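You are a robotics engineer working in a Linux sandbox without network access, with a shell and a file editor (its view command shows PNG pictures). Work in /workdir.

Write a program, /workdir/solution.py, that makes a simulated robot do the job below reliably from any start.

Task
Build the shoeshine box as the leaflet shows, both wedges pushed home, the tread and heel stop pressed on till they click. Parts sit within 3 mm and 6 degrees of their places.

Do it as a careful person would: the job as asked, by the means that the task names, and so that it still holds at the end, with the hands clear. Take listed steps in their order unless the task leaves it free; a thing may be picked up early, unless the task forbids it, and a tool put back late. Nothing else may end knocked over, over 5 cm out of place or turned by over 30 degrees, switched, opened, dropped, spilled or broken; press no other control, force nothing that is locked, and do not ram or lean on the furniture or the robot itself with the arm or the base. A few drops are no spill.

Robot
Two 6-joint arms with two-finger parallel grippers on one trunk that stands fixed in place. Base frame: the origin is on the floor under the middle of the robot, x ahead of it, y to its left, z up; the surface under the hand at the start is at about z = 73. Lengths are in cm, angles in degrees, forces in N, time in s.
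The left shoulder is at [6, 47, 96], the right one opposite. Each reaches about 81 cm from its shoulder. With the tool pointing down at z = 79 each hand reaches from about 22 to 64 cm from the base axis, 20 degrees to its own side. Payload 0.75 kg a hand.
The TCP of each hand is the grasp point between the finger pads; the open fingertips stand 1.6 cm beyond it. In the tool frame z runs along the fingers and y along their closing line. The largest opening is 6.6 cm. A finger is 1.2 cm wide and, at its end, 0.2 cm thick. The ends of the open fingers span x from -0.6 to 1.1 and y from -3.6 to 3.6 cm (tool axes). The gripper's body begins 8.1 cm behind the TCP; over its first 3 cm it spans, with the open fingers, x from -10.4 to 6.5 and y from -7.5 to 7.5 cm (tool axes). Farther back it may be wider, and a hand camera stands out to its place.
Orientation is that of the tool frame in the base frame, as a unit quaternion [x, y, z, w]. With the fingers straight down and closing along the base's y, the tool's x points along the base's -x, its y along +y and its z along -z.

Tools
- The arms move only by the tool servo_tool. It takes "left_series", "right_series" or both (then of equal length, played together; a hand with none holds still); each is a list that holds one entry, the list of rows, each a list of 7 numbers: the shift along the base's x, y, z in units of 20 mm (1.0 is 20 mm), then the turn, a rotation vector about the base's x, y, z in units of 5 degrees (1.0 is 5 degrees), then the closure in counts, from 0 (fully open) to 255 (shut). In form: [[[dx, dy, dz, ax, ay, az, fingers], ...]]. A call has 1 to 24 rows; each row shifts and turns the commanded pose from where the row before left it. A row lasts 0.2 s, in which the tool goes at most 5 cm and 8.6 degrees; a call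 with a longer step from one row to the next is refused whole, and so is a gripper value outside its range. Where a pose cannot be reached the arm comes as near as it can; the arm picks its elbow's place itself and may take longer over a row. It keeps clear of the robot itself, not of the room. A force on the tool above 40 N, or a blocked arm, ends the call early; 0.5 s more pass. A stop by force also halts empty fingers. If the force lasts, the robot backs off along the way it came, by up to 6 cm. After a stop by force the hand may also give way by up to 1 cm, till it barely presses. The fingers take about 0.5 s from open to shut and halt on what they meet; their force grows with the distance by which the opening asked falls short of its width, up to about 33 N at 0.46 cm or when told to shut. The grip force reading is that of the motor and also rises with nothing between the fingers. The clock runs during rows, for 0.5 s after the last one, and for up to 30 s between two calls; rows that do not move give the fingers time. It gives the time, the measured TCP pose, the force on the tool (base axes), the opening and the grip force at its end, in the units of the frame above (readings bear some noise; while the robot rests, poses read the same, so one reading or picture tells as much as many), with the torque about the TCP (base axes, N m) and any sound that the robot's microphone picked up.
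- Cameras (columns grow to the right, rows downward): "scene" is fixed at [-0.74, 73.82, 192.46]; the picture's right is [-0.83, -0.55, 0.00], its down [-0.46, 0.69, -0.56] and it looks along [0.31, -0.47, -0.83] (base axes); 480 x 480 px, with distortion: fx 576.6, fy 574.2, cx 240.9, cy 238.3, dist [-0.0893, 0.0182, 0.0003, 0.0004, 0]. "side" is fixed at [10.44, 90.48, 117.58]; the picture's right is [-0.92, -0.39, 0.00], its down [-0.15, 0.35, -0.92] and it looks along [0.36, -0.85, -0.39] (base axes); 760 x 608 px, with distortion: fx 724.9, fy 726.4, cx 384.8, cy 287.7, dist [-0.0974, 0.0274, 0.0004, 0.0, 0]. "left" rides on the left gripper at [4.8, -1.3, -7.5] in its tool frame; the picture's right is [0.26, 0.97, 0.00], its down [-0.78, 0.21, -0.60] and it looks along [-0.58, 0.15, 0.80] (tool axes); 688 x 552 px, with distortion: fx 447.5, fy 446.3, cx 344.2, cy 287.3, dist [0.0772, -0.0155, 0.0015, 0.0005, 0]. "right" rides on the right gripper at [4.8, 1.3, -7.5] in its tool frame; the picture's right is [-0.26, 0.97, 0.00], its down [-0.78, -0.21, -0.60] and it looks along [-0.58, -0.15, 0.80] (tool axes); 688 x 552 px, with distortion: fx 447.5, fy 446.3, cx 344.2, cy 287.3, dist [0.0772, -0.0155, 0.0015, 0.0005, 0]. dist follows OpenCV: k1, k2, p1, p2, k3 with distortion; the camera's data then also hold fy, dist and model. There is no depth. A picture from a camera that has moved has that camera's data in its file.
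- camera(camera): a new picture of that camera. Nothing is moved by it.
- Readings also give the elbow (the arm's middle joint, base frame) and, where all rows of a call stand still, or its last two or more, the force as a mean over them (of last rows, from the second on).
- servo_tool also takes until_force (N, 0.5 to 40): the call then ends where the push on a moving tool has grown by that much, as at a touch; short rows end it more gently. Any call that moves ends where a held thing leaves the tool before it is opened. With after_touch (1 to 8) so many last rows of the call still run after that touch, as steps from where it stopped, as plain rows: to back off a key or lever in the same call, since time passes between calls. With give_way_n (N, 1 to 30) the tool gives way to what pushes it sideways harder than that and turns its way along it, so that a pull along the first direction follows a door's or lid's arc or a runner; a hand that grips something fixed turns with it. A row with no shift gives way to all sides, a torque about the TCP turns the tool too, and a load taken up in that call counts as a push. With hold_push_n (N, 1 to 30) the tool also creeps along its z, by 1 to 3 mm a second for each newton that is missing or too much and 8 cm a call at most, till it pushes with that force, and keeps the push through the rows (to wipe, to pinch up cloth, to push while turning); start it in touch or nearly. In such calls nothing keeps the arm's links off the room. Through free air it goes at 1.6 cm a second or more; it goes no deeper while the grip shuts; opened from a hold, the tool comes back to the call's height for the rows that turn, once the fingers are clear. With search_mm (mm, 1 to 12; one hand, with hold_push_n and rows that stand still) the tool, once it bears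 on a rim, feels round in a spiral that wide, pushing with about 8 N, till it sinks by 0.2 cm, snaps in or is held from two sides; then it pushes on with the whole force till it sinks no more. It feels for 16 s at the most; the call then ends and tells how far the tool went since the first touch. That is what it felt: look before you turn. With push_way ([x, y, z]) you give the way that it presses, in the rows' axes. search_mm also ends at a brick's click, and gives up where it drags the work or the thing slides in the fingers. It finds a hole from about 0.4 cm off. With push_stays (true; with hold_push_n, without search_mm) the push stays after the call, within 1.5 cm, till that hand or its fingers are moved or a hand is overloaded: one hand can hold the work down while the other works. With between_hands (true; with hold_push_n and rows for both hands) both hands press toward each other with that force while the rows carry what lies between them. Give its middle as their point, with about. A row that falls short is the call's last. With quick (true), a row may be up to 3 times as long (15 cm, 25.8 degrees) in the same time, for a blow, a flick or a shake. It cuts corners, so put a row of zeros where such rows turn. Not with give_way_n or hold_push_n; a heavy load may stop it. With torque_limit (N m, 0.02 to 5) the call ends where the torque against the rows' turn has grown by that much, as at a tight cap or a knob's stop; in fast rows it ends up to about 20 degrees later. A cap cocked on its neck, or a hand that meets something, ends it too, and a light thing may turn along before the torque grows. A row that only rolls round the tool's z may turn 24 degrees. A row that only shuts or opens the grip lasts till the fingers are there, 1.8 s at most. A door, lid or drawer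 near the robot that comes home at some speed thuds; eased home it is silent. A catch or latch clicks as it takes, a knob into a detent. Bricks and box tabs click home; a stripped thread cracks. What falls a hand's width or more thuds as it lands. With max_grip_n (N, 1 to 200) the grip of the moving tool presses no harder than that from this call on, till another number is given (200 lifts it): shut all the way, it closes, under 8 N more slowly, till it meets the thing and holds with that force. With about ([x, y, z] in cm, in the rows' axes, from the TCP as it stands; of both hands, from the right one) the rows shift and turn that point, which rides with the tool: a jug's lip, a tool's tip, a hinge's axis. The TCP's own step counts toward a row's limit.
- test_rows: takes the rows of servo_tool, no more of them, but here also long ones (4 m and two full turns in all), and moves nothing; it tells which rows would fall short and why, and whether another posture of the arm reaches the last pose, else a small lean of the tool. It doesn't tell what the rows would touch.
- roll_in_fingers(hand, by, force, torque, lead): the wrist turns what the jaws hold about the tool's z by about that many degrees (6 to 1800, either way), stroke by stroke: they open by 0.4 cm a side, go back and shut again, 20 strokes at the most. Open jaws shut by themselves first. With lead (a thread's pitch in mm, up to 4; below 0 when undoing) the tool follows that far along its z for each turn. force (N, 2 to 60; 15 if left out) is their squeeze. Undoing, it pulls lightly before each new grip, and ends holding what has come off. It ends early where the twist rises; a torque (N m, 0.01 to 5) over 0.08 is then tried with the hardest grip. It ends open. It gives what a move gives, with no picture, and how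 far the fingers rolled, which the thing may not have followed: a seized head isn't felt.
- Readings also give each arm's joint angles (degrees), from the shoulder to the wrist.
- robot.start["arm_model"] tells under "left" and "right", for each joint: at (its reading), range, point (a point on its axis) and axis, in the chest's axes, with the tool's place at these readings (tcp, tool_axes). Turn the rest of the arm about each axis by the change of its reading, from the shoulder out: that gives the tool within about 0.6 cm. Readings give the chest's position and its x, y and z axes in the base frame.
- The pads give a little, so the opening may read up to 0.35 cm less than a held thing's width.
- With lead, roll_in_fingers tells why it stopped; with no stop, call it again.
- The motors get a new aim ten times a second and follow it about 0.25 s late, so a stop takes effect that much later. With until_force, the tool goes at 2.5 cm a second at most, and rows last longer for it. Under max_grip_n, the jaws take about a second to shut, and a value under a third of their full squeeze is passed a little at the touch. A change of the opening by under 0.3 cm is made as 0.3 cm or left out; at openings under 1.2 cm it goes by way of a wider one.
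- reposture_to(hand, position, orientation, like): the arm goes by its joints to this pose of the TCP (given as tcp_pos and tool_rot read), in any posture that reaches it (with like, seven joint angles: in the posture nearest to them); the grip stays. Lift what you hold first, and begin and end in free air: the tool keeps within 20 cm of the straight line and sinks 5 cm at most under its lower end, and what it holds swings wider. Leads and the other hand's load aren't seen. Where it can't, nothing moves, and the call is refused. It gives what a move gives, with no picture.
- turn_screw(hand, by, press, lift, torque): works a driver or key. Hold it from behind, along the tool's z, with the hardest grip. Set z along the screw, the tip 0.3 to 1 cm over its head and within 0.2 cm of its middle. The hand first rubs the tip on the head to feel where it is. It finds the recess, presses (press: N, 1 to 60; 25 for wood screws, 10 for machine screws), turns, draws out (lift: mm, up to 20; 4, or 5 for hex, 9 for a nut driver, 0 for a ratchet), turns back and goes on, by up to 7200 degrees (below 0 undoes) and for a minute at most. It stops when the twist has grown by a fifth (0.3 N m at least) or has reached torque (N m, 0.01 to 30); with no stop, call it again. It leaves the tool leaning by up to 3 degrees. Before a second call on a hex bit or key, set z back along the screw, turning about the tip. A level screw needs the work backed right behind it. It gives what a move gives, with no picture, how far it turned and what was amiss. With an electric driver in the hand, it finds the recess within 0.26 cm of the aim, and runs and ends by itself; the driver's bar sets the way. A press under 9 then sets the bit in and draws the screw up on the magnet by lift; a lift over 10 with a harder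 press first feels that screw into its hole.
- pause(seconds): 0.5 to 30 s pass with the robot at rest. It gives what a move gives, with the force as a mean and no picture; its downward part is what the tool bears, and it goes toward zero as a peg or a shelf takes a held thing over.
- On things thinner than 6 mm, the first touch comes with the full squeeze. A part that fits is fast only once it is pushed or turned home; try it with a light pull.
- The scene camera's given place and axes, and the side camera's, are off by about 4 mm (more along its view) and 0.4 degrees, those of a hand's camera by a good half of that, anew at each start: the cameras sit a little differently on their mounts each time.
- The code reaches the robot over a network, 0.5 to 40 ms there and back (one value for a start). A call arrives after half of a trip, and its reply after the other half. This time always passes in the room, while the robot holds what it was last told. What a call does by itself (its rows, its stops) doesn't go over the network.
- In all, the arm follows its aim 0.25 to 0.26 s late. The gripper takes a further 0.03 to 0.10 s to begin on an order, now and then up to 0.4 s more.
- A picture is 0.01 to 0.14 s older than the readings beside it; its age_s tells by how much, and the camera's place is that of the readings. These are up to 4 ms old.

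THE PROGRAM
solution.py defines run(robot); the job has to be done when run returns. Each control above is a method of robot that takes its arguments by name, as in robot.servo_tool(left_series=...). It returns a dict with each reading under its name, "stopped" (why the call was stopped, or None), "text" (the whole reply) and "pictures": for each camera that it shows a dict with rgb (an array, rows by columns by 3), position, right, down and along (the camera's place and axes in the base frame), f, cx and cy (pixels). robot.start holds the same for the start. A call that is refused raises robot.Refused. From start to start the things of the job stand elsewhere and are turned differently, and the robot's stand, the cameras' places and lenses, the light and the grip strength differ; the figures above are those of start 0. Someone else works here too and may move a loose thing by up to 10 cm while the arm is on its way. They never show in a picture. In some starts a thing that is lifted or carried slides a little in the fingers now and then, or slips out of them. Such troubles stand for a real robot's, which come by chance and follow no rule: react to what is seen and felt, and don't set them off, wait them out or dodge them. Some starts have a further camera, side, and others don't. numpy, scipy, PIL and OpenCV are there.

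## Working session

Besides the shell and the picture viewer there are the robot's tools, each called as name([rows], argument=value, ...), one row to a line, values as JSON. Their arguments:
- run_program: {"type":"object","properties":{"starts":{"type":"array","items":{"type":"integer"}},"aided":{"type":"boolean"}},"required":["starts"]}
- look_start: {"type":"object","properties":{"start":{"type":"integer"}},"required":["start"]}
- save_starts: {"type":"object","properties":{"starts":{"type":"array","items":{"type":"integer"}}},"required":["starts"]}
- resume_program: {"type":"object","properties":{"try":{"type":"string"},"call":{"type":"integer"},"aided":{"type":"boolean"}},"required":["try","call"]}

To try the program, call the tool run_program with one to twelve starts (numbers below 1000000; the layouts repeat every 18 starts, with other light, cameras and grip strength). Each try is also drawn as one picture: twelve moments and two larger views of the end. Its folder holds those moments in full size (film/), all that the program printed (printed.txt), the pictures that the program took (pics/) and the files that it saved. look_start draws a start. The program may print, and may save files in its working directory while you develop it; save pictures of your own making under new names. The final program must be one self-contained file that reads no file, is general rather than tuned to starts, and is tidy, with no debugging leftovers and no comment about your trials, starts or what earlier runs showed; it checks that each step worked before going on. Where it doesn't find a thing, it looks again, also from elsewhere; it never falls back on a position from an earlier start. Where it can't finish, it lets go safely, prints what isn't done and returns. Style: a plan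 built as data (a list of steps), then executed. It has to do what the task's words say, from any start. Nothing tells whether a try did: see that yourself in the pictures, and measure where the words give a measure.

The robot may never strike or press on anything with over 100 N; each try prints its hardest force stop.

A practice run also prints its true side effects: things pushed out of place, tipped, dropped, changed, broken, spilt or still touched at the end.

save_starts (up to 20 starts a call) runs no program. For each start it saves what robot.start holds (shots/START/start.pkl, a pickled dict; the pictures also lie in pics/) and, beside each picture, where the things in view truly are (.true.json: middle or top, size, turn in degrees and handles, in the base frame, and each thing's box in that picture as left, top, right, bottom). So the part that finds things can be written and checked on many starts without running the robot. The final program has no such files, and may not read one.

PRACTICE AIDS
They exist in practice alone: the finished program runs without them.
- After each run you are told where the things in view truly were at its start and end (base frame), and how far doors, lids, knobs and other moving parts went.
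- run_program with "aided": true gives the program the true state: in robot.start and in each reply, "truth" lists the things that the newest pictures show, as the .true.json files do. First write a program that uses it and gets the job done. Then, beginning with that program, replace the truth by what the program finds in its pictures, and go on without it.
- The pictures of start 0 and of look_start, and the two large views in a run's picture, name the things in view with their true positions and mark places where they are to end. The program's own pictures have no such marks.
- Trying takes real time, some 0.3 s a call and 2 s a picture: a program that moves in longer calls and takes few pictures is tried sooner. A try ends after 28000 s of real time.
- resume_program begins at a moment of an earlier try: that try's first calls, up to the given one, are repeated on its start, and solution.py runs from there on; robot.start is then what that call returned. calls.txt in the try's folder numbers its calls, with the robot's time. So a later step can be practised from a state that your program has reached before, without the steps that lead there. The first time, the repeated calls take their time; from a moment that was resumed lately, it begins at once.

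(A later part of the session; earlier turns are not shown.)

```bash
cd /workdir; bash dev/cut.sh 026_start66 0 140 | head -70; echo; bash dev/cut.sh 026_start67 700 830 | head -80
```

```text
 0 ==== checkpoint find the kit clock 0.0 cpu 1
 56 found side board [0.84] [33.26 26.69 77.21] [-0. -0. 1.]
 56 found floor [0.91] [50.9 -4.49 73.65] [0. -0. 1.]
 56 found bridge [0.92] [30.74 -6.2 73.5 ] [-0. -0. 1.]
 56 found fittings board [0.83] [47.04 -40.69 74.07] [0. 0. 1.]
 56 found footrest [0.88] [28.33 -43.2 73.53] [0. -0. 1.]
 56 found tread [0.84] [12.6 -11.93 75.42] [0.55 0.12 -0.83]
 56 found pillar [0.73] [47.79 -26.49 75.82] [-0. -0. 1.]
 56 found pillar [0.65] [32.96 -27.19 75.83] [-0. 0. 1.]
 56 found wedge [0.89] [39.29 -24.32 73.83] [0. -0. 1.]
 56 found wedge [0.8] [50.37 -56.78 73.76] [-0. 0. 1.]
 56 found heel stop [0.61] [42.47 -24.93 73.76] [-0. 1. 0.]
 56 ==== checkpoint lay the floor ready clock 108.5 cpu 90
 65 hint floor 0.85 [0.04 -0.01 0. ]
 65 site 148.47 [50.97 -4.46] 84.87 from [50.97 -4.46] -95.13 to -95.13 False
 65 ==== checkpoint put in the end board no. 1 clock 161.2 cpu 99
 75 hint end board 0.8 [-0.03 0.02 -0.02]
 75 direct inf stop inf False
put in the end board no. 1: no hand gets at the end board
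 75 ==== checkpoint put in the end board no. 1 clock 198.1 cpu 102
 127 hint floor 0.82 [-0.03 0. 0.01]
 127 stock [('floor', 0.78, 855)]
 127 hint bridge 0.91 [0. -0.01 -0.01]
 127 hint side board 0.86 [-0.01 -0.01 -0.02]
 127 hint side board 0.85 [-0.01 -0. -0. ]
 127 hint fittings board 0.81 [-0.01 -0. -0.01]
 127 hint end board 0.84 [0.03 -0.03 0. ]
 127 hint footrest 0.85 [-0.01 0. 0.01]
 127 hint divider 0.82 [-0. 0. -0.03]
 127 hint divider 0.87 [0.01 -0.01 0.01]
 127 hint wedge 0.9 [-0.02 0. -0.01]
 127 hint wedge 0.8 [-0.01 -0.02 -0.01]
 127 hint pillar 0.71 [-0. 0. 0.02]
 127 found pillar [0.78 0.66] [47.79 -26.49 75.84] [0. 0. 1.]
 127 hint pillar 0.62 [-0.01 -0. -0.01]
 127 scan pillar 0.62 [-0.01 -0. -0.01]
 127 scan pillar 0.62 [-0.01 -0. -0.01]
 127 found pillar [0.69 0.63] [32.95 -27.19 75.82] [-0.01 0.01 1. ]
 127 hint heel stop 0.72 [-0.19 -0.1 0.02]
 127 found heel stop [0.79 0.64] [42.28 -25.03 73.77] [0.01 1. 0.02]
 127 ==== checkpoint put in the end board no. 1 clock 305.9 cpu 162
 135 hint end board 0.73 [-0.05 0.05 0.01]
 135 direct inf stop inf False
put in the end board no. 1: no hand gets at the end board
 135 ==== checkpoint put in the end board no. 1 clock 357.4 cpu 164

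 700 fit 8 | side board 6 2871 0.79 [0.02 -0. 0. 0.05 -0.02 -0.07] | divider 1 855 0.88 [0.03 0.02 -0.02 0.22 -0.07 0.06]
 700 fit 8 | side board 1 402 0.81 [-0. -0.05 0.01 0.02 0.07 -0.05] | side board 1 509 0.84 [-0.01 0.02 -0. 0.16 -0.02 -0.01] | divider 1 845 0.88 [0.01 0.01 0. 0.04 -0.0
 700 seen 4.08 [-0.18 -0.03 -0.02 -0.18 -0.01 0.02]
 704 mouth 3.75 [0.03 0.02 -0. 0.03 -0. 0. ]
 705 pecked 2.99 [0.02 -0.04 -0.02 0.02 -0.06 0.02] [3.4, -3.4, -1.7]
 707 fit 2 | side board 6 571 0.79 [0.01 -0.05 0.02 0.01 0.02 0.03] | divider 1 173 0.88 [-0.03 0.02 -0.03 0.23 0.21 -0.09]
 707 fit 2 | side board 1 46 0.85 [-0.02 -0.03 -0.01 -0.03 -0.01 0.01] | side board 1 97 0.87 [-0.02 0.02 0. 0.03 0.04 -0.04] | divider 1 183 0.89 [0.01 0. 0.01 0.03 0. 0
 707 seen 2.96 [0.02 -0.13 0.01 0.02 -0.09 -0.01]
 708 pushed 1.9 [0.01 -0.04 0.01 0.01 -0.01 -0.01] [4.9, -4.6, 0.4]
 709 pushed 0.6 [0.03 -0.12 0.01 0.03 -0.08 -0.01] [12.2, -12.4, -2.5]
 710 pushed -0.0 [0. -0.05 -0.03 0. -0. 0.03] [-2.3, 2.2, 2.1]
 719 fit 4 | side board 6 1819 0.79 [0.01 0.01 0. 0.02 -0.01 -0.02] | divider 1 418 0.88 [0.02 -0.04 0.01 -0.09 -0.02 -0.05]
 719 fit 4 | divider 1 406 0.89 [-0. 0.02 -0.01 0.02 -0.01 -0.01]
 719 MISFIT divider [0.03 -0.06 -0.02 0.03 -0. 0.01] [-0.11 0.16 -0.24] 0.88
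 719 ==== checkpoint put in the bridge clock 1583.2 cpu 211
 732 hint bridge 0.89 [-0.01 -0.03 -0.04]
 732 grasp right bridge 8.8 5.5 [-0.01 0.5 -0.87] [-0.04 0.5 -0.87] [42.28 47.44 51.61 23.61 63.18 117.38]
 737 fit 1 | bridge 1 149 0.91 [0.04 -0.01 -0.01 -0.01 -0. -0.01]
 741 at grasp [0.11 0.02 0.07 -0.16 -0.18 -0.04]
 742 closed 5.45 5.5 [0.09 0.04 0.1 -0.13 -0.09 0.24]
 745 heard thud, thud
put in the bridge: the right arm stopped: stopped in row 6 (right hand): the held thing left the tool; the commanded pose is now the measured one
 745 ==== checkpoint put in the bridge clock 1650.9 cpu 213
 799 hint side board 0.84 [0.03 -0.04 -0.08]
 799 stock [('side board', 0.86, 519), ('side board', 0.85, 549), ('divider', 0.94, 475), ('divider', 0.94, 440), ('end board', 0.83, 468), ('end board', 0.85, 350), ('fl
 799 hint fittings board 0.9 [-0.01 -0. 0.02]
 799 hint footrest 0.89 [0.02 0. 0.01]
 799 hint tread 0.92 [0.02 -0.03 -0.03]
 799 hint wedge 0.92 [-0.05 -0.02 0.04]
 799 hint wedge 0.86 [0.03 0. 0.01]
 799 hint pillar 0.7 [0.02 0.01 -0.04]
 799 found pillar [0.77 0.71] [32.23 -35.24 75.78] [0. -0.01 1. ]
 799 hint pillar 0.73 [0.02 -0. -0.02]
 799 found pillar [0.8 0.72] [55.31 -39.67 75.83] [-0. 0. 1.]
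 799 hint heel stop 0.89 [0.01 0.01 0.01]
 799 hint bridge 0.25 [0.27 -0.08 -0.08]
 799 scan bridge 0.25 [0.27 -0.08 -0.08]
 799 scan bridge 0.29 [0.23 -0.16 -0.18]
 799 scan bridge 0.29 [0.23 -0.16 -0.18]
 799 scan bridge 0.29 [0.23 -0.16 -0.18]
 799 scan bridge 0.29 [0.23 -0.16 -0.18]
 799 found bridge [0.36 0. -0.04 -0.04] [32.69 1.66 73.52] [0. 0. 1.]
 799 ==== checkpoint put in the bridge clock 1756.8 cpu 262
 809 hint bridge 0.22 [-0.26 -0.17 -0.05]
 809 scan bridge 0.22 [-0.26 -0.17 -0.05]
 809 scan bridge 0.22 [-0.26 -0.17 -0.05]
 809 scan bridge 0.22 [-0.26 -0.17 -0.05]
 809 scan bridge 0.22 [-0.26 -0.17 -0.05]
 809 scan bridge 0.22 [-0.26 -0.17 -0.05]
 809 found bridge [0.29 0. -0.04 -0.04] [32.2 1.66 73.65] [-0. 0. 1.]
 821 hint bridge 0.3 [-0.23 -0.14 -0.03]
 821 scan bridge 0.33 [-0.25 2.17 0.05]
 821 scan bridge 0.33 [-0.25 2.17 0.05]
 821 scan bridge 0.33 [-0.25 2.17 0.05]
 821 scan bridge 0.33 [-0.25 2.17 0.05]
 821 scan bridge 0.33 [-0.25 2.17 0.05]
 821 found bridge [0.4 0. -0.04 0.1 ] [32.21 4. 73.75] [0. -0.01 1. ]
put in the bridge: the bridge is not where it was
 821 ==== checkpoint put in the bridge clock 1855.8 cpu 289
```

```bash
cd /workdir; cat src/40_planning.py src/50_workshop.py
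```

```text
# ---------------------------------------------------------------- ways to hold the parts

PAD = np.array([0.22, 0.0, 0.8])
TIP_CORNERS = np.array([(-0.35, 0, TIP), (0.8, 0, TIP)])
LEANS = np.arange(-60, 61, 7.5)


@dataclass
class Grasp:
    pose: np.ndarray
    width: float
    opening: float
    cost: float


def pointing(way, closing, pad, lowest=None):
    """The tool pose with its pads' middle at a point, or raised from there till its fingertips end at a height."""
    way = unit(way - (way @ closing) * closing)
    pose = frame(np.c_[np.cross(closing, way), closing, way], pad)
    pose[:3, 3] -= pose[:3, :3] @ PAD
    if lowest is not None:
        pose[2, 3] += lowest - carry(pose, TIP_CORNERS)[:, 2].min()
    return pose


def grasps(closing, width, pads, lowest=None, leans=LEANS, gap=0.8, cost=0.0):
    """Grasps across one width at each pad point (x, y, z, cost), with every lean and both ways round."""
    return [Grasp(pointing(turn(closing, lean) @ -Z, sign * closing, pad[:3], lowest), width,
                  min(width + 2 * gap, WIDEST), cost + pad[3])
            for pad in pads for lean in leans for sign in (1, -1)]


def spaced(offsets, height, cost_per_cm):
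    return [(x, 0, height, abs(x) * cost_per_cm) for x in offsets]


def nipping(closing, width, middle, depth, cost=0.0):
    """Grasps from all round that end with the fingertips a little beyond a point."""
    choices = grasps(closing, width, [(*middle, 0)], leans=np.arange(-180, 180, 7.5), cost=cost)
    return [Grasp(g.pose @ at(z=PAD[2] - TIP + depth), g.width, g.opening, g.cost) for g in choices]


def laid_over(height, choices):
    """Grasps that are given for a part as it lies on its side, with its origin so high over the table."""
    return [replace(grasp, pose=frame(turn(X, -90)) @ at(z=-height) @ grasp.pose) for grasp in choices]


def by_strips(width, middle, along, gap):
    """Grasps for a board that lies flat, across the strip between a notch and its end."""
    return grasps(X, width, [(x, -along, 0, 0) for x in (-middle, middle)], 0.1, LEANS[1:-1], gap, 6)


GRASPS = {
    END: grasps(X, 3.0, [(0, 0, 15.6, 0)], leans=LEANS[1:-1]) + grasps(X, 3.0, [(0, 0, 15.6, 3)], leans=(-60, 60))
    + grasps(Y, 1.2, [(0, 0, 14.4, 0), (0, 0, 11.5, 0.5)])
    + laid_over(0.6, by_strips(1.3, 7.35, 5.4, 0.2) + grasps(X, 3.0, [(0, -15.2, 0, 0)], 0.1, cost=12)),
    SIDE: grasps(Y, 0.9, spaced((0, -1.5, 1.5, -6.5, 6.5), 5.4, 0.4))
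    + grasps(Y, 0.9, spaced((0, -6.5, 6.5), 6.15, 0.4), gap=0.45, cost=2) + laid_over(0.45, by_strips(1.84, 13.08, 1.8, 0.35)),
    DIVIDER: grasps(Y, 0.9, spaced((0, -2, 2, -3.5, 3.5), 5.4, 0.3)) + laid_over(0.45, by_strips(1.3, 7.35, 1.8, 0.2)),
    BRIDGE: grasps(Y, 5.5, spaced((0, -1.5, 1.5, -3, 3), 0, 1), lowest=0.3),
    WEDGE: grasps(Y, 1.0, [(-2.3, 0, 0, 0), (-0.8, 0, 0, 0)], lowest=0.2)
    + grasps(X, 5.6, [(0, 0, 0, 0)], lowest=0.15, leans=LEANS[4:-4], cost=4)
    + nipping(X, 5.6, (0, 0, 0.4), 0.0, 12),
    PILLAR: nipping(Y, 3.0, (0, 0, 2.2), 0.9) + nipping(Y, 3.0, (0, 0, 2.9), 0.7, 1),
    FOOTREST: grasps(Y, 4.0, [(-1.0, 0, 0, 0)], lowest=0.18),
    TREAD: grasps(Y, 4.4, [(0, 0, 0, 0)], lowest=0.1) + grasps(Y, 4.4, [(0, 0, 0, 0)], lowest=0.3, gap=0.4, cost=3)
    + grasps(X, 6.2, [(0, 0, 0, 0)], lowest=0.1, cost=5) + nipping(X, 6.2, (0, 0, 0.35), 0.5, 12),
    HEEL: nipping(X, 4.0, (0, 0, 0.8), 0.3) + nipping(X, 4.0, (0, 0, 0.85), 0.0, 2) + nipping(Y, 1.4, (0, 0, 0.7), 0.45, 1)
    + laid_over(0.7, grasps(Y, 1.4, [(0, -0.7, 0, 0)], 0.3, LEANS[6:-6], cost=5)),
}
STRIP_GRASPS = [grasp for tilt in (0, -12, 12) for grasp in grasps(
    turn(Y, tilt) @ X, 1.84, [(x, y, 0, abs(y) / 4) for x in (-13.08, 13.08) for y in (0, -2, 2)],
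    0.55, LEANS[2:-2:2], 0.35, abs(tilt) / 4)]


# ---------------------------------------------------------------- room to move

PARK = np.array([-5, -25, 110, 0, 90, 0.0])
EASY_LOW, EASY_HIGH = np.array([-100, -50, 58, -90, 35, -150]), np.array([100, 45, 130, 90, 105, 150])
HARD_LOW, HARD_HIGH = np.array([-120, -75, 30, -150, 14, -168]), np.array([120, 64, 152, 150, 119, 168])
FAR, SHUNNED = 4.0, 25
LOW_SPOTS = np.array([(-0.35, 0, TIP, 0.04), (0.8, 0, TIP, 0.04), (5.5, 0, -8.0, 1.85), (-9.6, 0, -11.2, 3.25)])
POKES = np.array([turn(Z, a) @ turn(Y, 180 - lean) @ turn(Z, roll)
                  for lean in (0, 15, 30, 45) for a in range(0, 360, 20 if lean else 360) for roll in range(0, 360, 20)])


def strain(q):
    """How near joint angles come to the arm's limits: 0 when easy, endless when beyond them."""
    over = np.maximum((EASY_LOW - q) / (EASY_LOW - HARD_LOW), (q - EASY_HIGH) / (HARD_HIGH - EASY_HIGH)).clip(0)
    return np.where((over <= 1).all(-1), 4 * (over ** 2).sum(-1), np.inf)


def placed(poses, balls):
    centres = carry(poses, balls[..., :3])
    return np.concatenate([centres, np.broadcast_to(balls[..., 3:], centres.shape[:-1] + (1,))], -1)


def specks(points):
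    return np.c_[points, np.zeros(len(points))]


def ball_gap(balls, others):
    gaps = np.linalg.norm(balls[..., None, :3] - others[:, :3], axis=-1) - balls[..., None, 3] - others[:, 3]
    return gaps.min((-1, -2))


def gap_to_base(arm, balls):
    level = np.linalg.norm((balls[..., :3] - arm.linkage.shoulder)[..., :2], axis=-1) - 8.5
    return (np.hypot(level.clip(0), (balls[..., 2] - 97).clip(0)) + level.clip(None, 0) - balls[..., 3]).min(-1)


def crowding(arm, q, opening):
    """How far the hand, where the robot takes it to be, comes into the room that the robot keeps round its body."""
    hand = placed(arm.nominal.forward(q), hand_balls(arm.side, opening))
    fingers = hand[..., :-len(HAND_BALLS), :3]
    slab = STAND.distance(fingers.reshape(-1, 3)).reshape(fingers.shape[:-1]).min(-1)
    return np.maximum(0.9 - slab, (3.5 - gap_to_base(arm, hand)) / 3).clip(0)


class Scene:
    """The things that have been found, whatever else stands about, and the tool poses that have led to trouble."""

    def __init__(self):
        self.things, self.surroundings, self.shunned = [], None, []

    def of(self, *kinds):
        return [thing for thing in self.things if thing.kind in kinds]

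    def but(self, *things):
        return [thing for thing in self.things if thing not in things]

    def gaps(self, balls, things):
        """For each set of balls, the least gap to the things, the surroundings, the robot's stand and the table."""
        centres, radii = balls[..., :3].reshape(-1, 3), balls[..., 3].ravel()
        gap = np.minimum(centres[:, 2] - radii - TABLE, FAR)
        low, high = centres.min(0) - radii.max() - FAR, centres.max(0) + radii.max() + FAR
        for thing in [STAND, *things]:
            if (thing.middle + thing.kind.reach > low).all() and (thing.middle - thing.kind.reach < high).all():
                local = carry(inverse(thing.pose), centres)
                near = (np.abs(local - thing.kind.middle) - thing.kind.half).max(1) - radii < gap
                gap[near] = np.minimum(gap[near], thing.kind.distance(local[near]) - radii[near])
        if self.surroundings is not None:
            gap = np.minimum(gap, self.surroundings.distance(centres) - radii)
        return gap.reshape(balls.shape[:-1]).min(-1)

    def room(self, arm, path, opening, things, load=None):
        """The gap round an arm, and round a load given as balls in the tool frame, at each of a path's postures."""
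        tools = arm.linkage.forward(path)
        hand = placed(tools, hand_balls(arm.side, opening))
        parts = [hand, link_balls(arm.linkage, path)] + ([] if load is None else [placed(tools, load)])
        return np.minimum(self.gaps(np.concatenate(parts, -2), things), gap_to_base(arm, hand))


def bulk(arm, q):
    """Balls that take in a whole arm, with its fingers and what they hold, for keeping the arms apart."""
    extra = [(0, 0, -4.5, 5.5), (0, 0, -0.5, 4)]
    if arm.held:
        skin = carry(arm.grasp, arm.held.kind.skin)
        extra += [(*point, 2) for point in skin[np.unique(np.round(skin / 3), axis=0, return_index=True)[1]]]
    hand = np.vstack([HAND_BALLS * (1, SIDES[arm.side], 1, 1), extra])
    return np.concatenate([placed(arm.linkage.forward(q), hand), link_balls(arm.linkage, q)], -2)


def stepped(arm, stops, pace=1.0):
    """A path that runs through joint angles in short steps."""
    pieces = []
    for start, end in zip(stops, stops[1:]):
        far = apart(*arm.linkage.forward(np.array([start, end])))[0]
        pieces.append(np.linspace(start, end, int(max(np.abs(end - start).max() / 4.5, far / 2.2) / pace) + 2)[1:])
    return np.vstack(pieces)


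def way_out(arm, q, gaps, random):
    """Postures that lead from a cramped one up into the open, each step where there is most room."""
    stops = [q]
    while len(stops) < 16 and gaps(stops[-1][None]).min() < 2.5:
        tool = arm.linkage.forward(stops[-1])
        twists = random.normal((0, 0, 0.6, 0, 0, 0), (0.6, 0.6, 0.4, 1.5, 1.5, 1.5), (40, 6))
        near = arm.solve(motions(twists, tool[:3, 3]) @ tool)
        kept = np.isfinite(strain(near))
        if not kept.any():
            break
        room = -np.log(np.exp(-gaps(near[kept])).sum(1))
        stops.append(near[kept][np.argmax(room + 0.4 * twists[kept, 2] - strain(near[kept]) / 8)])
    return stops


def route(scene, arm, goal, other):
    """A path of joint angles to the goal that keeps clear of all things and of the other arm, or None."""
    things, random = scene.but(arm.held, other.held), np.random.default_rng(0)
    load = specks(carry(arm.grasp, arm.held.kind.skin)) if arm.held else None
    opening, obstacle = max(arm.opening, WIDEST * (1 - arm.closure / 255)), bulk(other, other.q)

    def gaps(path):
        return np.c_[scene.room(arm, path, opening, things, load), ball_gap(bulk(arm, path), obstacle) - 1.5]

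    def over(ends):
        """The simplest way from one posture to another that gains room on leaving them."""
        tools, end_gaps = arm.linkage.forward(ends), gaps(ends)

        def free(path):
            if not np.isfinite(strain(path[1:-1])).all() and np.isfinite(strain(ends)).all():
                return False
            far = np.linalg.norm(arm.linkage.forward(path)[:, None, :3, 3] - tools[:, :3, 3], axis=-1)
            needed = np.minimum((end_gaps - 0.3 + 0.15 * far[..., None]).min(1), 1.8)
            return all((gaps(path[k::4]) >= needed[k::4]).all() for k in range(min(4, len(path))))

        def raised(k, lift, pull):
            inward = unit((arm.linkage.shoulder - tools[k, :3, 3]) * (1, 1, 0))
            return arm.solve(shifted(tools[k], lift * Z + pull * inward))

        ways = [[]] + [[raised(0, a, a / 3), raised(1, b, b / 3)] for a, b in
                       ((3, 3), (7, 1), (1, 7), (7, 7), (13, 2), (2, 13), (13, 7), (7, 13), (13, 13), (20, 7), (7, 20))]
        for _ in range(80):
            middle = ends.mean(0) + random.normal((0, -14, 0, 0, 0, 0), (14, 12, 14, 12, 12, 12))
            first, last = (raised(k, random.uniform(0, 12), random.uniform(0, 8)) for k in (0, 1))
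            ways.append([first, middle, last])
        paths = (stepped(arm, [ends[0], *way, ends[1]]) for way in ways if np.isfinite(way).all())
        return next((path for path in paths if free(path)), None)

    path = over(np.array([arm.q, goal]))
    if path is not None:
        return path
    first, last = (np.array(way_out(arm, q, gaps, random)) for q in (arm.q, goal))
    if all((gaps(stops) >= np.minimum(gaps(stops[:1]) - 0.05, 0.4)).all() for stops in (first, last)):
        path = over(np.array([first[-1], last[-1]]))
    if path is not None:
        return np.vstack([stepped(arm, [arm.q, *first], 0.5), path, stepped(arm, [last[-1], *last[::-1]], 0.5)])
    return None


def backed(tool, far=4.5):
    """Where the tool stands before it takes hold, and after it has let go."""
    return frame(place=far * unit(Z - tool[..., :3, 2])) @ tool


def hold_costs(scene, arm, choices, poses, shifts, things=None):
    """The cost of each grasp on a thing at each pose, if the hand must also pass the shifts and back away.

    Without things, only the arm's reach counts.
    """
    tools = poses[:, None] @ np.array([grasp.pose for grasp in choices])
    stops = np.stack([tools, backed(tools, 2), backed(tools), *(shifted(tools, shift) for shift in shifts)])
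    q = arm.solve(stops)
    lean, roll = np.degrees(np.arccos(np.clip(-tools[..., 2, 2], -1, 1))), np.abs(tools[..., 2, 1])
    cost = strain(q).max(0) + (lean / 40) ** 2 + np.where(roll < 0.65, 6 * roll, np.inf)
    cost[(lean > 75) | ((tools[..., 2, :3] @ LOW_SPOTS[:, :3].T - LOW_SPOTS[:, 3]).min(-1) + tools[..., 2, 3] < TABLE)] = np.inf
    for tool in scene.shunned:
        alike = np.abs((stops * tool)[..., 1:3].sum(-2)).min(-1) > 0.96
        cost += SHUNNED * (alike & (np.abs(stops - tool)[..., 3].max(-1) < 1.5)).any(0)
    if things is not None and np.isfinite(cost).any():
        open_to = np.broadcast_to([grasp.opening for grasp in choices], cost.shape)
        kept = np.isfinite(cost)
        gap = np.min([scene.room(arm, stop[kept], open_to[kept], things) for stop in q], 0)
        cost[kept] += np.where(gap > 0.04, 12 * np.maximum(0.35 - gap, 0), np.inf) + 10 * crowding(arm, q[0][kept], open_to[kept])
    return cost


def best_poke(scene, arm, part, point, way, shift, obstacle=None):
    """The cost and the pose with which shut fingertips best come along a way to touch a part at a point, and shift it."""
    corners = carry(frame(POKES), [(x, y, 0) for x in (-0.57, 0.57) for y in (-0.2, 0.2)])
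    ahead = corners @ way
    share = np.exp((ahead - ahead.max(1, keepdims=True)) / 0.08)
    touch = (corners * share[..., None]).sum(1) / share.sum(1)[:, None] * (1, 1, 0)
    touch += (ahead.max(1) - touch @ way)[:, None] * way
    poses = frame(POKES, point - POKES @ (PAD[0], 0, TIP) - touch)
    starts, ends = shifted(poses, -1.2 * way), shifted(poses, shift)
    q = arm.solve(np.stack([backed(starts), starts, ends, backed(ends)]))
    costs = (strain(q).max(0) + 6 * (1 - POKES[..., 2] @ unit(0.7 * way - Z)) + np.abs(q[1] - arm.q).max(1) / 150
             + 4 * np.abs(POKES[..., 2, 0] * way[2]))
    order = np.argsort(costs)[:np.isfinite(costs).sum()]
    for some in np.array_split(order, len(order) // 50 + 1) if len(order) else ():
        gap = np.minimum(scene.room(arm, q[:2, some], 0.0, scene.things), scene.room(arm, q[2:, some], 0.0, scene.but(part))).min(0)
        if obstacle is not None:
            gap = np.minimum(gap, ball_gap(bulk(arm, q[:, some]), obstacle).min(0) - 1)
        if gap.max() > 0.15:
            total = costs[some] + np.where(gap > 0.15, 12 * np.maximum(0.35 - gap, 0), np.inf) + 10 * crowding(arm, q[1, some], 0.0)
            return total.min(), poses[some[total.argmin()]]
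    return np.inf, None


def vantages(scene, arm, obstacle, point, distances):
    """Postures, clear of all things, from which the arm's camera sees a point between and beyond its fingers."""
    grid = np.array(list(itertools.product(range(0, 360, 20), (12, 27, 43, 60, 78), distances, range(0, 360, 30))), float)
< truncated lines 287-326 >
..."

    def __init__(self, robot):
        self.rig, self.scene = Rig(robot), Scene()
        self.arms = list(self.rig.arms.values())
        self.lens, self.white, self.site, self.reserved, self.rack_drawn = {}, None, None, [], False

    @property
    def box(self):
        return [thing for thing in self.scene.things if thing.seat is not None]

    def built(self, *kinds):
        return [thing for thing in self.box if thing.kind in kinds]

    def loose(self, *kinds):
        return [thing for thing in self.scene.of(*(kinds or PART_KINDS)) if thing.seat is None]

    def needed(self, kind):
        if not self.loose(kind):
            raise Trouble(f"the {kind.name} is not found")
        return self.loose(kind)

    def go(self, arm, goal, dwell=0, elbow_room=1.5):
        """Goes to joint angles if there is a free way, and says whether there was one."""
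        other = self.rig.other(arm)
        free = np.isfinite(goal).all() and ball_gap(bulk(arm, goal), bulk(other, other.q)) > elbow_room
        path = route(self.scene, arm, goal, other) if free else None
        if path is not None:
            self.rig.follow(arm, path, dwell)
            if arm.adrift:
                self.rig.anchor(arm)
        return path is not None

    def move(self, arm, goal, elbow_room):
        """Goes to joint angles, after sending the other arm away if that is near or in the way, and free to go."""
        other = self.rig.other(arm)
        free = not (other.held and other.held.seat is not None)
        if not (self.go(arm, goal, 1, elbow_room if free else 1.0) or (free and self.go(other, PARK) and self.go(arm, goal, 1))):
            raise Trouble(f"the {arm.side} arm finds no way")

    @contextmanager
    def shunning(self, tool):
        """Marks a tool pose as one to avoid, if trouble comes of it."""
        try:
            yield
        except Trouble:
            if not any(arm.held and arm.slipped for arm in self.arms):
                self.scene.shunned.append(tool)
            raise

    def travel(self, arm, tool, elbow_room=7.0):
        with self.shunning(tool):
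            self.move(arm, arm.solve(tool), elbow_room)

    def park(self, arm):
        if np.abs(arm.q - PARK).max() > 8:
            self.move(arm, PARK, 1.0)

    def picture(self, arm):
        self.lens[arm.side] = self.rig.picture(arm)
        return self.lens[arm.side]

    def first_survey(self):
        """Looks over the table from high up, calibrates the arms on what is seen, and finds the kit."""
        rig, views = self.rig, []
        for arm in self.arms:
            rig.slide(arm, frame(arm.tool[:3, :3], (*arm.tool[:2, 3], ABOVE_ALL)), 2)
            rig.follow(arm, stepped(arm, [arm.q, PARK]))
            rig.anchor(arm)
        for arm in self.arms:
            for q in SURVEY:
                rig.follow(arm, stepped(arm, [arm.q, q]), dwell=2)
                views.append(self.picture(arm))
            rig.follow(arm, stepped(arm, [arm.q, PARK]))
        self.understand(views)

    def understand(self, views):
        calibration, pairs = self.rig.calibration, matched_spots(views)
        calibration.update(calibrate_by_texture(views, pairs))
        for view in views:
            view.calibrate(calibration)
        self.white, known = whites(views), []
        for body in [stocked_rack(), *(lying_ways(kind)[0] for kind in FLAT_KINDS)]:
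            for thing, level in zip(find(views, self.white, [body], known) or [], body):
                known.append(Thing(thing.kind, at(*thing.pose[:2, 3], level.pose[2, 3], heading(thing.pose))))
        if len(known) < 8:
            raise Trouble("the kit is not found")
        for width in (12, 6):
            groups = [Group([thing], lying(0.25, 1.0, 0.02, 0.05)) for thing in known if thing.kind.colour]
            fit(views, groups, known, width, width / 12, calibration, most=80)
            for view in views:
                view.calibrate(calibration)
        self.scene.things = known
        self.find_missing(views)
        self.scene.surroundings = Surroundings(views, pairs, self.scene.things, self.white)

    def find_missing(self, views):
        for kind in dict.fromkeys(FLAT_KINDS + PART_KINDS):
            for _ in range(kind.count - len(self.scene.of(kind))):
                self.scene.things += find(views, self.white, lying_ways(kind), self.scene.things, kind in PART_KINDS) or []

    def find_again(self, views, thing, trusted=True):
        """Finds a loose thing in the views and says whether it did. A small one that is not trusted lies elsewhere."""
        kind = thing.kind
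        hint, wrong = ([thing], []) if trusted or kind not in SMALL_KINDS else (None, [thing])
        found = find(views, self.white, lying_ways(kind), self.scene.but(thing), kind in PART_KINDS, hint, wrong)
        if found:
            thing.pose = min(found[0].pose @ kind.twins, key=lambda pose: apart(pose, thing.pose)[1])
        return bool(found)

    def find_box(self, views):
        """Finds the box as a whole. Parts that are no longer in it count as loose again."""
        box = self.box
        found = find(views, self.white, [box], self.scene.but(*box), hint=box)
        for thing, there in zip(box, found or ()):
            thing.pose = there.pose
        groups = [Group([thing], lying(0.08, 0.5, 0.06, 0.4)) for thing in box]
        fit([copy.copy(view) for view in views], groups, self.scene.things, 6, 0.7, most=80)
        note("   stock", [(g.things[0].kind.name, round(float(g.support), 2), int(g.seen)) for g in groups])
        for thing, group in zip(box, groups):
            if thing.kind is not FLOOR and group.support < 0.35 and group.seen > 60:
                thing.seat, thing.home = None, False
        if len(self.box) == 1 and np.greater(apart(self.box[0].pose, self.site), (2, 6)).any():
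            self.box[0].seat = None

    def take_stock(self, missing):
        """Looks over the whole table again with the hands that are free, and finds anew whatever has moved."""
        views, dropped = [], []
        for arm in self.arms:
            if arm.held and arm.slipped:
                part, arm.held = arm.held, None
                if part.seat is None:
                    part.pose = at(*part.middle[:2], 0, heading(part.pose)) @ part.kind.resting(np.eye(3))
                    dropped.append(part)
        for arm in self.arms:
            self.park(arm)
        for arm in self.arms:
            if not arm.held:
                self.rig.grip(arm, WIDEST)
                views += [self.picture(arm) for q in SURVEY if self.go(arm, q, 2)]
                self.park(arm)
        if self.box:
            self.find_box(views)
        resting = self.scene.but(*self.box, *self.scene.of(RACK), *(arm.held for arm in self.arms))
        for thing in sorted(resting, key=lambda thing: (thing is missing or thing in dropped, -thing.kind.reach)):
            if thing in dropped or in_plain_view(views, thing, self.scene.things):
                self.find_again(views, thing, thing is not missing)
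        self.find_missing(views)

    def look(self, arm, targets, point, count, views=(), distances=(18, 24, 30), spared=()):
        """Adds pictures from those places that tell most about the targets near a point.

        Room is spared for postures that the other arm is about to take.
        """
        other, views = self.rig.other(arm), list(views)
        if not count:
            return views
        self.rig.grip(arm, WIDEST)
        obstacle = np.vstack([bulk(other, q) for q in (other.q, *spared) if np.isfinite(q).all()])
        postures, costs = vantages(self.scene, arm, obstacle, point, distances)
        some = np.random.default_rng(int(self.rig.reply["clock"])).permutation(len(costs))[:45]
        postures, costs = postures[some], costs[some]

        def told(view):
            return np.array([telling(view, thing, self.scene.things, point) for thing in targets])

        gains = np.array([told(self.lens[arm.side].imagined(
            {arm.side: (q, WIDEST), other.side: (other.q, other.opening)}, self.rig.calibration)) for q in postures])
        known, wanted = np.eye(6) * 25 + sum(map(told, views)), len(views) + count
        for _ in range(min(len(costs), count + 4)):
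            doubts = np.trace(np.linalg.inv(known + gains), axis1=-1, axis2=-2)
            best = np.argmin(np.log(doubts).mean(1) + 0.12 * costs)
            costs[best] = np.inf
            if self.go(arm, postures[best], 2):
                views.append(self.picture(arm))
                known = known + gains[best]
            if len(views) == wanted:
                break
        return views

    def inspect(self, thing, slack=1.5):
        """Looks closely at a loose thing, which may be off by the slack, and learns exactly how it lies.

        If it is not there, the hand looks from farther off, and then closely again where it is.
        """
        for _ in range(3):
            arm = min((a for a in self.arms if not a.held), key=lambda a: np.linalg.norm(a.linkage.shoulder - thing.middle))
            self.park(self.rig.other(arm))
            before, wide = thing.middle, slack > 2
            distances = np.array([18, 24, 30]) + wide * (6 + 0.6 * thing.kind.reach)
            views = self.look(arm, [thing], before, 4 if slack > 9 else 3, distances=distances)
            if len(views) > 1 and self.find_again(views, thing):
                if np.linalg.norm(thing.middle - before) < min(slack, 4):
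                    return
                slack = 1.5
            elif slack > 9:
                break
            else:
                slack = 10
        raise Trouble(f"the {thing.kind.name} is not where it was", thing)

    def measure(self, views, groups, width=12):
        """Fits the groups to the views. What is held is taken to ride with its hand from view to view."""
        for view in views:
            view.calibrate(self.rig.calibration)
            view.drift = {arm.held: view.arms[arm.side].tool @ inverse(arm.tool) for arm in self.arms if arm.held}
        note() if not (before := [group.things[0].pose for group in groups]) else None
        fit(views, groups, self.scene.things, width)
        for arm in self.arms:
            if arm.held:
                arm.grasp = inverse(arm.tool) @ arm.held.pose
        note("  fit", len(views), *["| %s %d %d %.2f %s" % (g.things[0].kind.name, len(g.things), g.seen, g.support, twist_to(p, g.things[0].pose)) for g, p in zip(groups, before)])

    def in_hand(self, arm, shift=0.2, swing=2.5):
        """How a held part may sit otherwise than thought: least along the jaws, and swung most about them."""
        short = np.clip(5 / arm.held.kind.reach, 0.7, 1.6)
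        return Group([arm.held], spread(arm.tool, (shift, 0.05, shift), short * swing * np.array([0.5, 1, 0.5])),
                     carry(arm.tool, PAD))

    def has_moved(self, views, group, wide):
        """If the views bear out badly how a group stands, searches a wide spread for a clearly better pose."""
        things, before = group.things, [thing.pose for thing in group.things]
        best = least = (max(group.support + 0.15, 0.6 if len(views) > 1 else 0.75), frame())
        for motion in scan(views, replace(group, spread=wide), self.scene.things) if group.support < 0.65 else ():
            for thing, pose in zip(things, before):
                thing.pose = motion @ pose
            trial = replace(group)
            fit([copy.copy(view) for view in views], [trial], self.scene.things)
            best = max(best, (trial.support, things[0].pose @ inverse(before[0])), key=lambda pair: pair[0])
        for thing, pose in zip(things, before):
            thing.pose = best[1] @ pose
        note("  SLID", things[0].kind.name, group.support, best[0], twist_to(before[0], things[0].pose)) if best is not least else None
        return best is not least

    def has_slid(self, arm, views, support):
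        """Says whether a held part has slid or swung in the fingers, and learns how it sits then."""
        far = min(0.4 * arm.held.kind.reach, 2)
        slid = self.has_moved(views, replace(self.in_hand(arm, 0.1, 1.2), support=support),
                              spread(arm.tool, (far, 0.04, far), (1, 20, 1)))
        arm.grasp = inverse(arm.tool) @ arm.held.pose
        return slid

    def reach_for(self, arm, thing, grasp):
        """Closes the fingers on a thing, after a last look from just above it."""
        rig, before = self.rig, thing.pose
        self.travel(arm, backed(thing.pose @ grasp.pose))
        group = Group([thing], lying(0.08, 3 / thing.kind.reach, 0.06, 2 / thing.kind.reach))
        self.measure([self.picture(arm)], [group])
        if group.support < 0.3 and group.seen > 15:
            thing.pose = before
            raise Trouble(f"the {thing.kind.name} is not where it was")
        rig.grip(arm, grasp.opening)
        goal = thing.pose @ grasp.pose
        with self.shunning(goal):
            rig.settle(arm, backed(goal, 2.8), within=(0.12, 0.12, 0.3))
            rig.settle(arm, backed(goal, 0.5), within=(0.12, 0.12, 0.2), step=0.7, tries=3)
            rig.settle(arm, goal, within=(0.15, 0.15, 0.1), step=0.4, tries=2)
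            note("  at grasp", twist_to(goal, arm.tool))
            rig.grip(arm, 0)
            note("  closed", arm.opening, grasp.width, twist_to(goal, arm.tool))
            arm.grip, arm.squeezed = grasp, arm.opening
            if not -SQUASH.get(thing.kind, 0.45) < arm.opening - grasp.width < 0.25:
                self.let_go(arm)
                raise Trouble(f"the fingers missed the {thing.kind.name}")
        miss = inverse(arm.tool) @ goal
        squared = frame(spin(spin_of(miss[:3, :3]) * Y), miss[:3, 3] * (1, 0, 1))
        arm.held, arm.grasp, arm.tries = thing, squared @ inverse(grasp.pose), 0

    def take(self, arm, thing, grasp):
        self.reach_for(arm, thing, grasp)
        self.rig.slide(arm, shifted(arm.tool, 1.0 * Z), 0.35)
        self.rig.slide(arm, shifted(arm.tool, (LIFT - 1) * Z), 0.8)
        self.check_grip(arm)

    def check_grip(self, arm):
        if arm.slipped:
            raise Trouble(f"the {arm.held.kind.name} slipped out of the {arm.side} hand")

    def let_go(self, arm):
        arm.held = None
        self.rig.grip(arm, arm.grip.opening)
        self.rig.slide(arm, backed(arm.tool), 0.8)

    def set_down(self, arm, pose):
        part = arm.held
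        self.travel(arm, shifted(pose, 3 * Z) @ inverse(arm.grasp))
        self.check_grip(arm)
        views, held = [self.picture(arm)], self.in_hand(arm, 0.1, 2)
        self.measure(views, [held])
        self.has_slid(arm, views, held.support)
        goal = pose @ inverse(arm.grasp)
        with self.shunning(goal):
            self.rig.settle(arm, shifted(goal, 0.6 * Z), within=(0.2, 0.2, 0.15))
            self.rig.slide(arm, shifted(goal, -0.05 * Z), 0.25)
        part.pose = pose
        self.let_go(arm)
```

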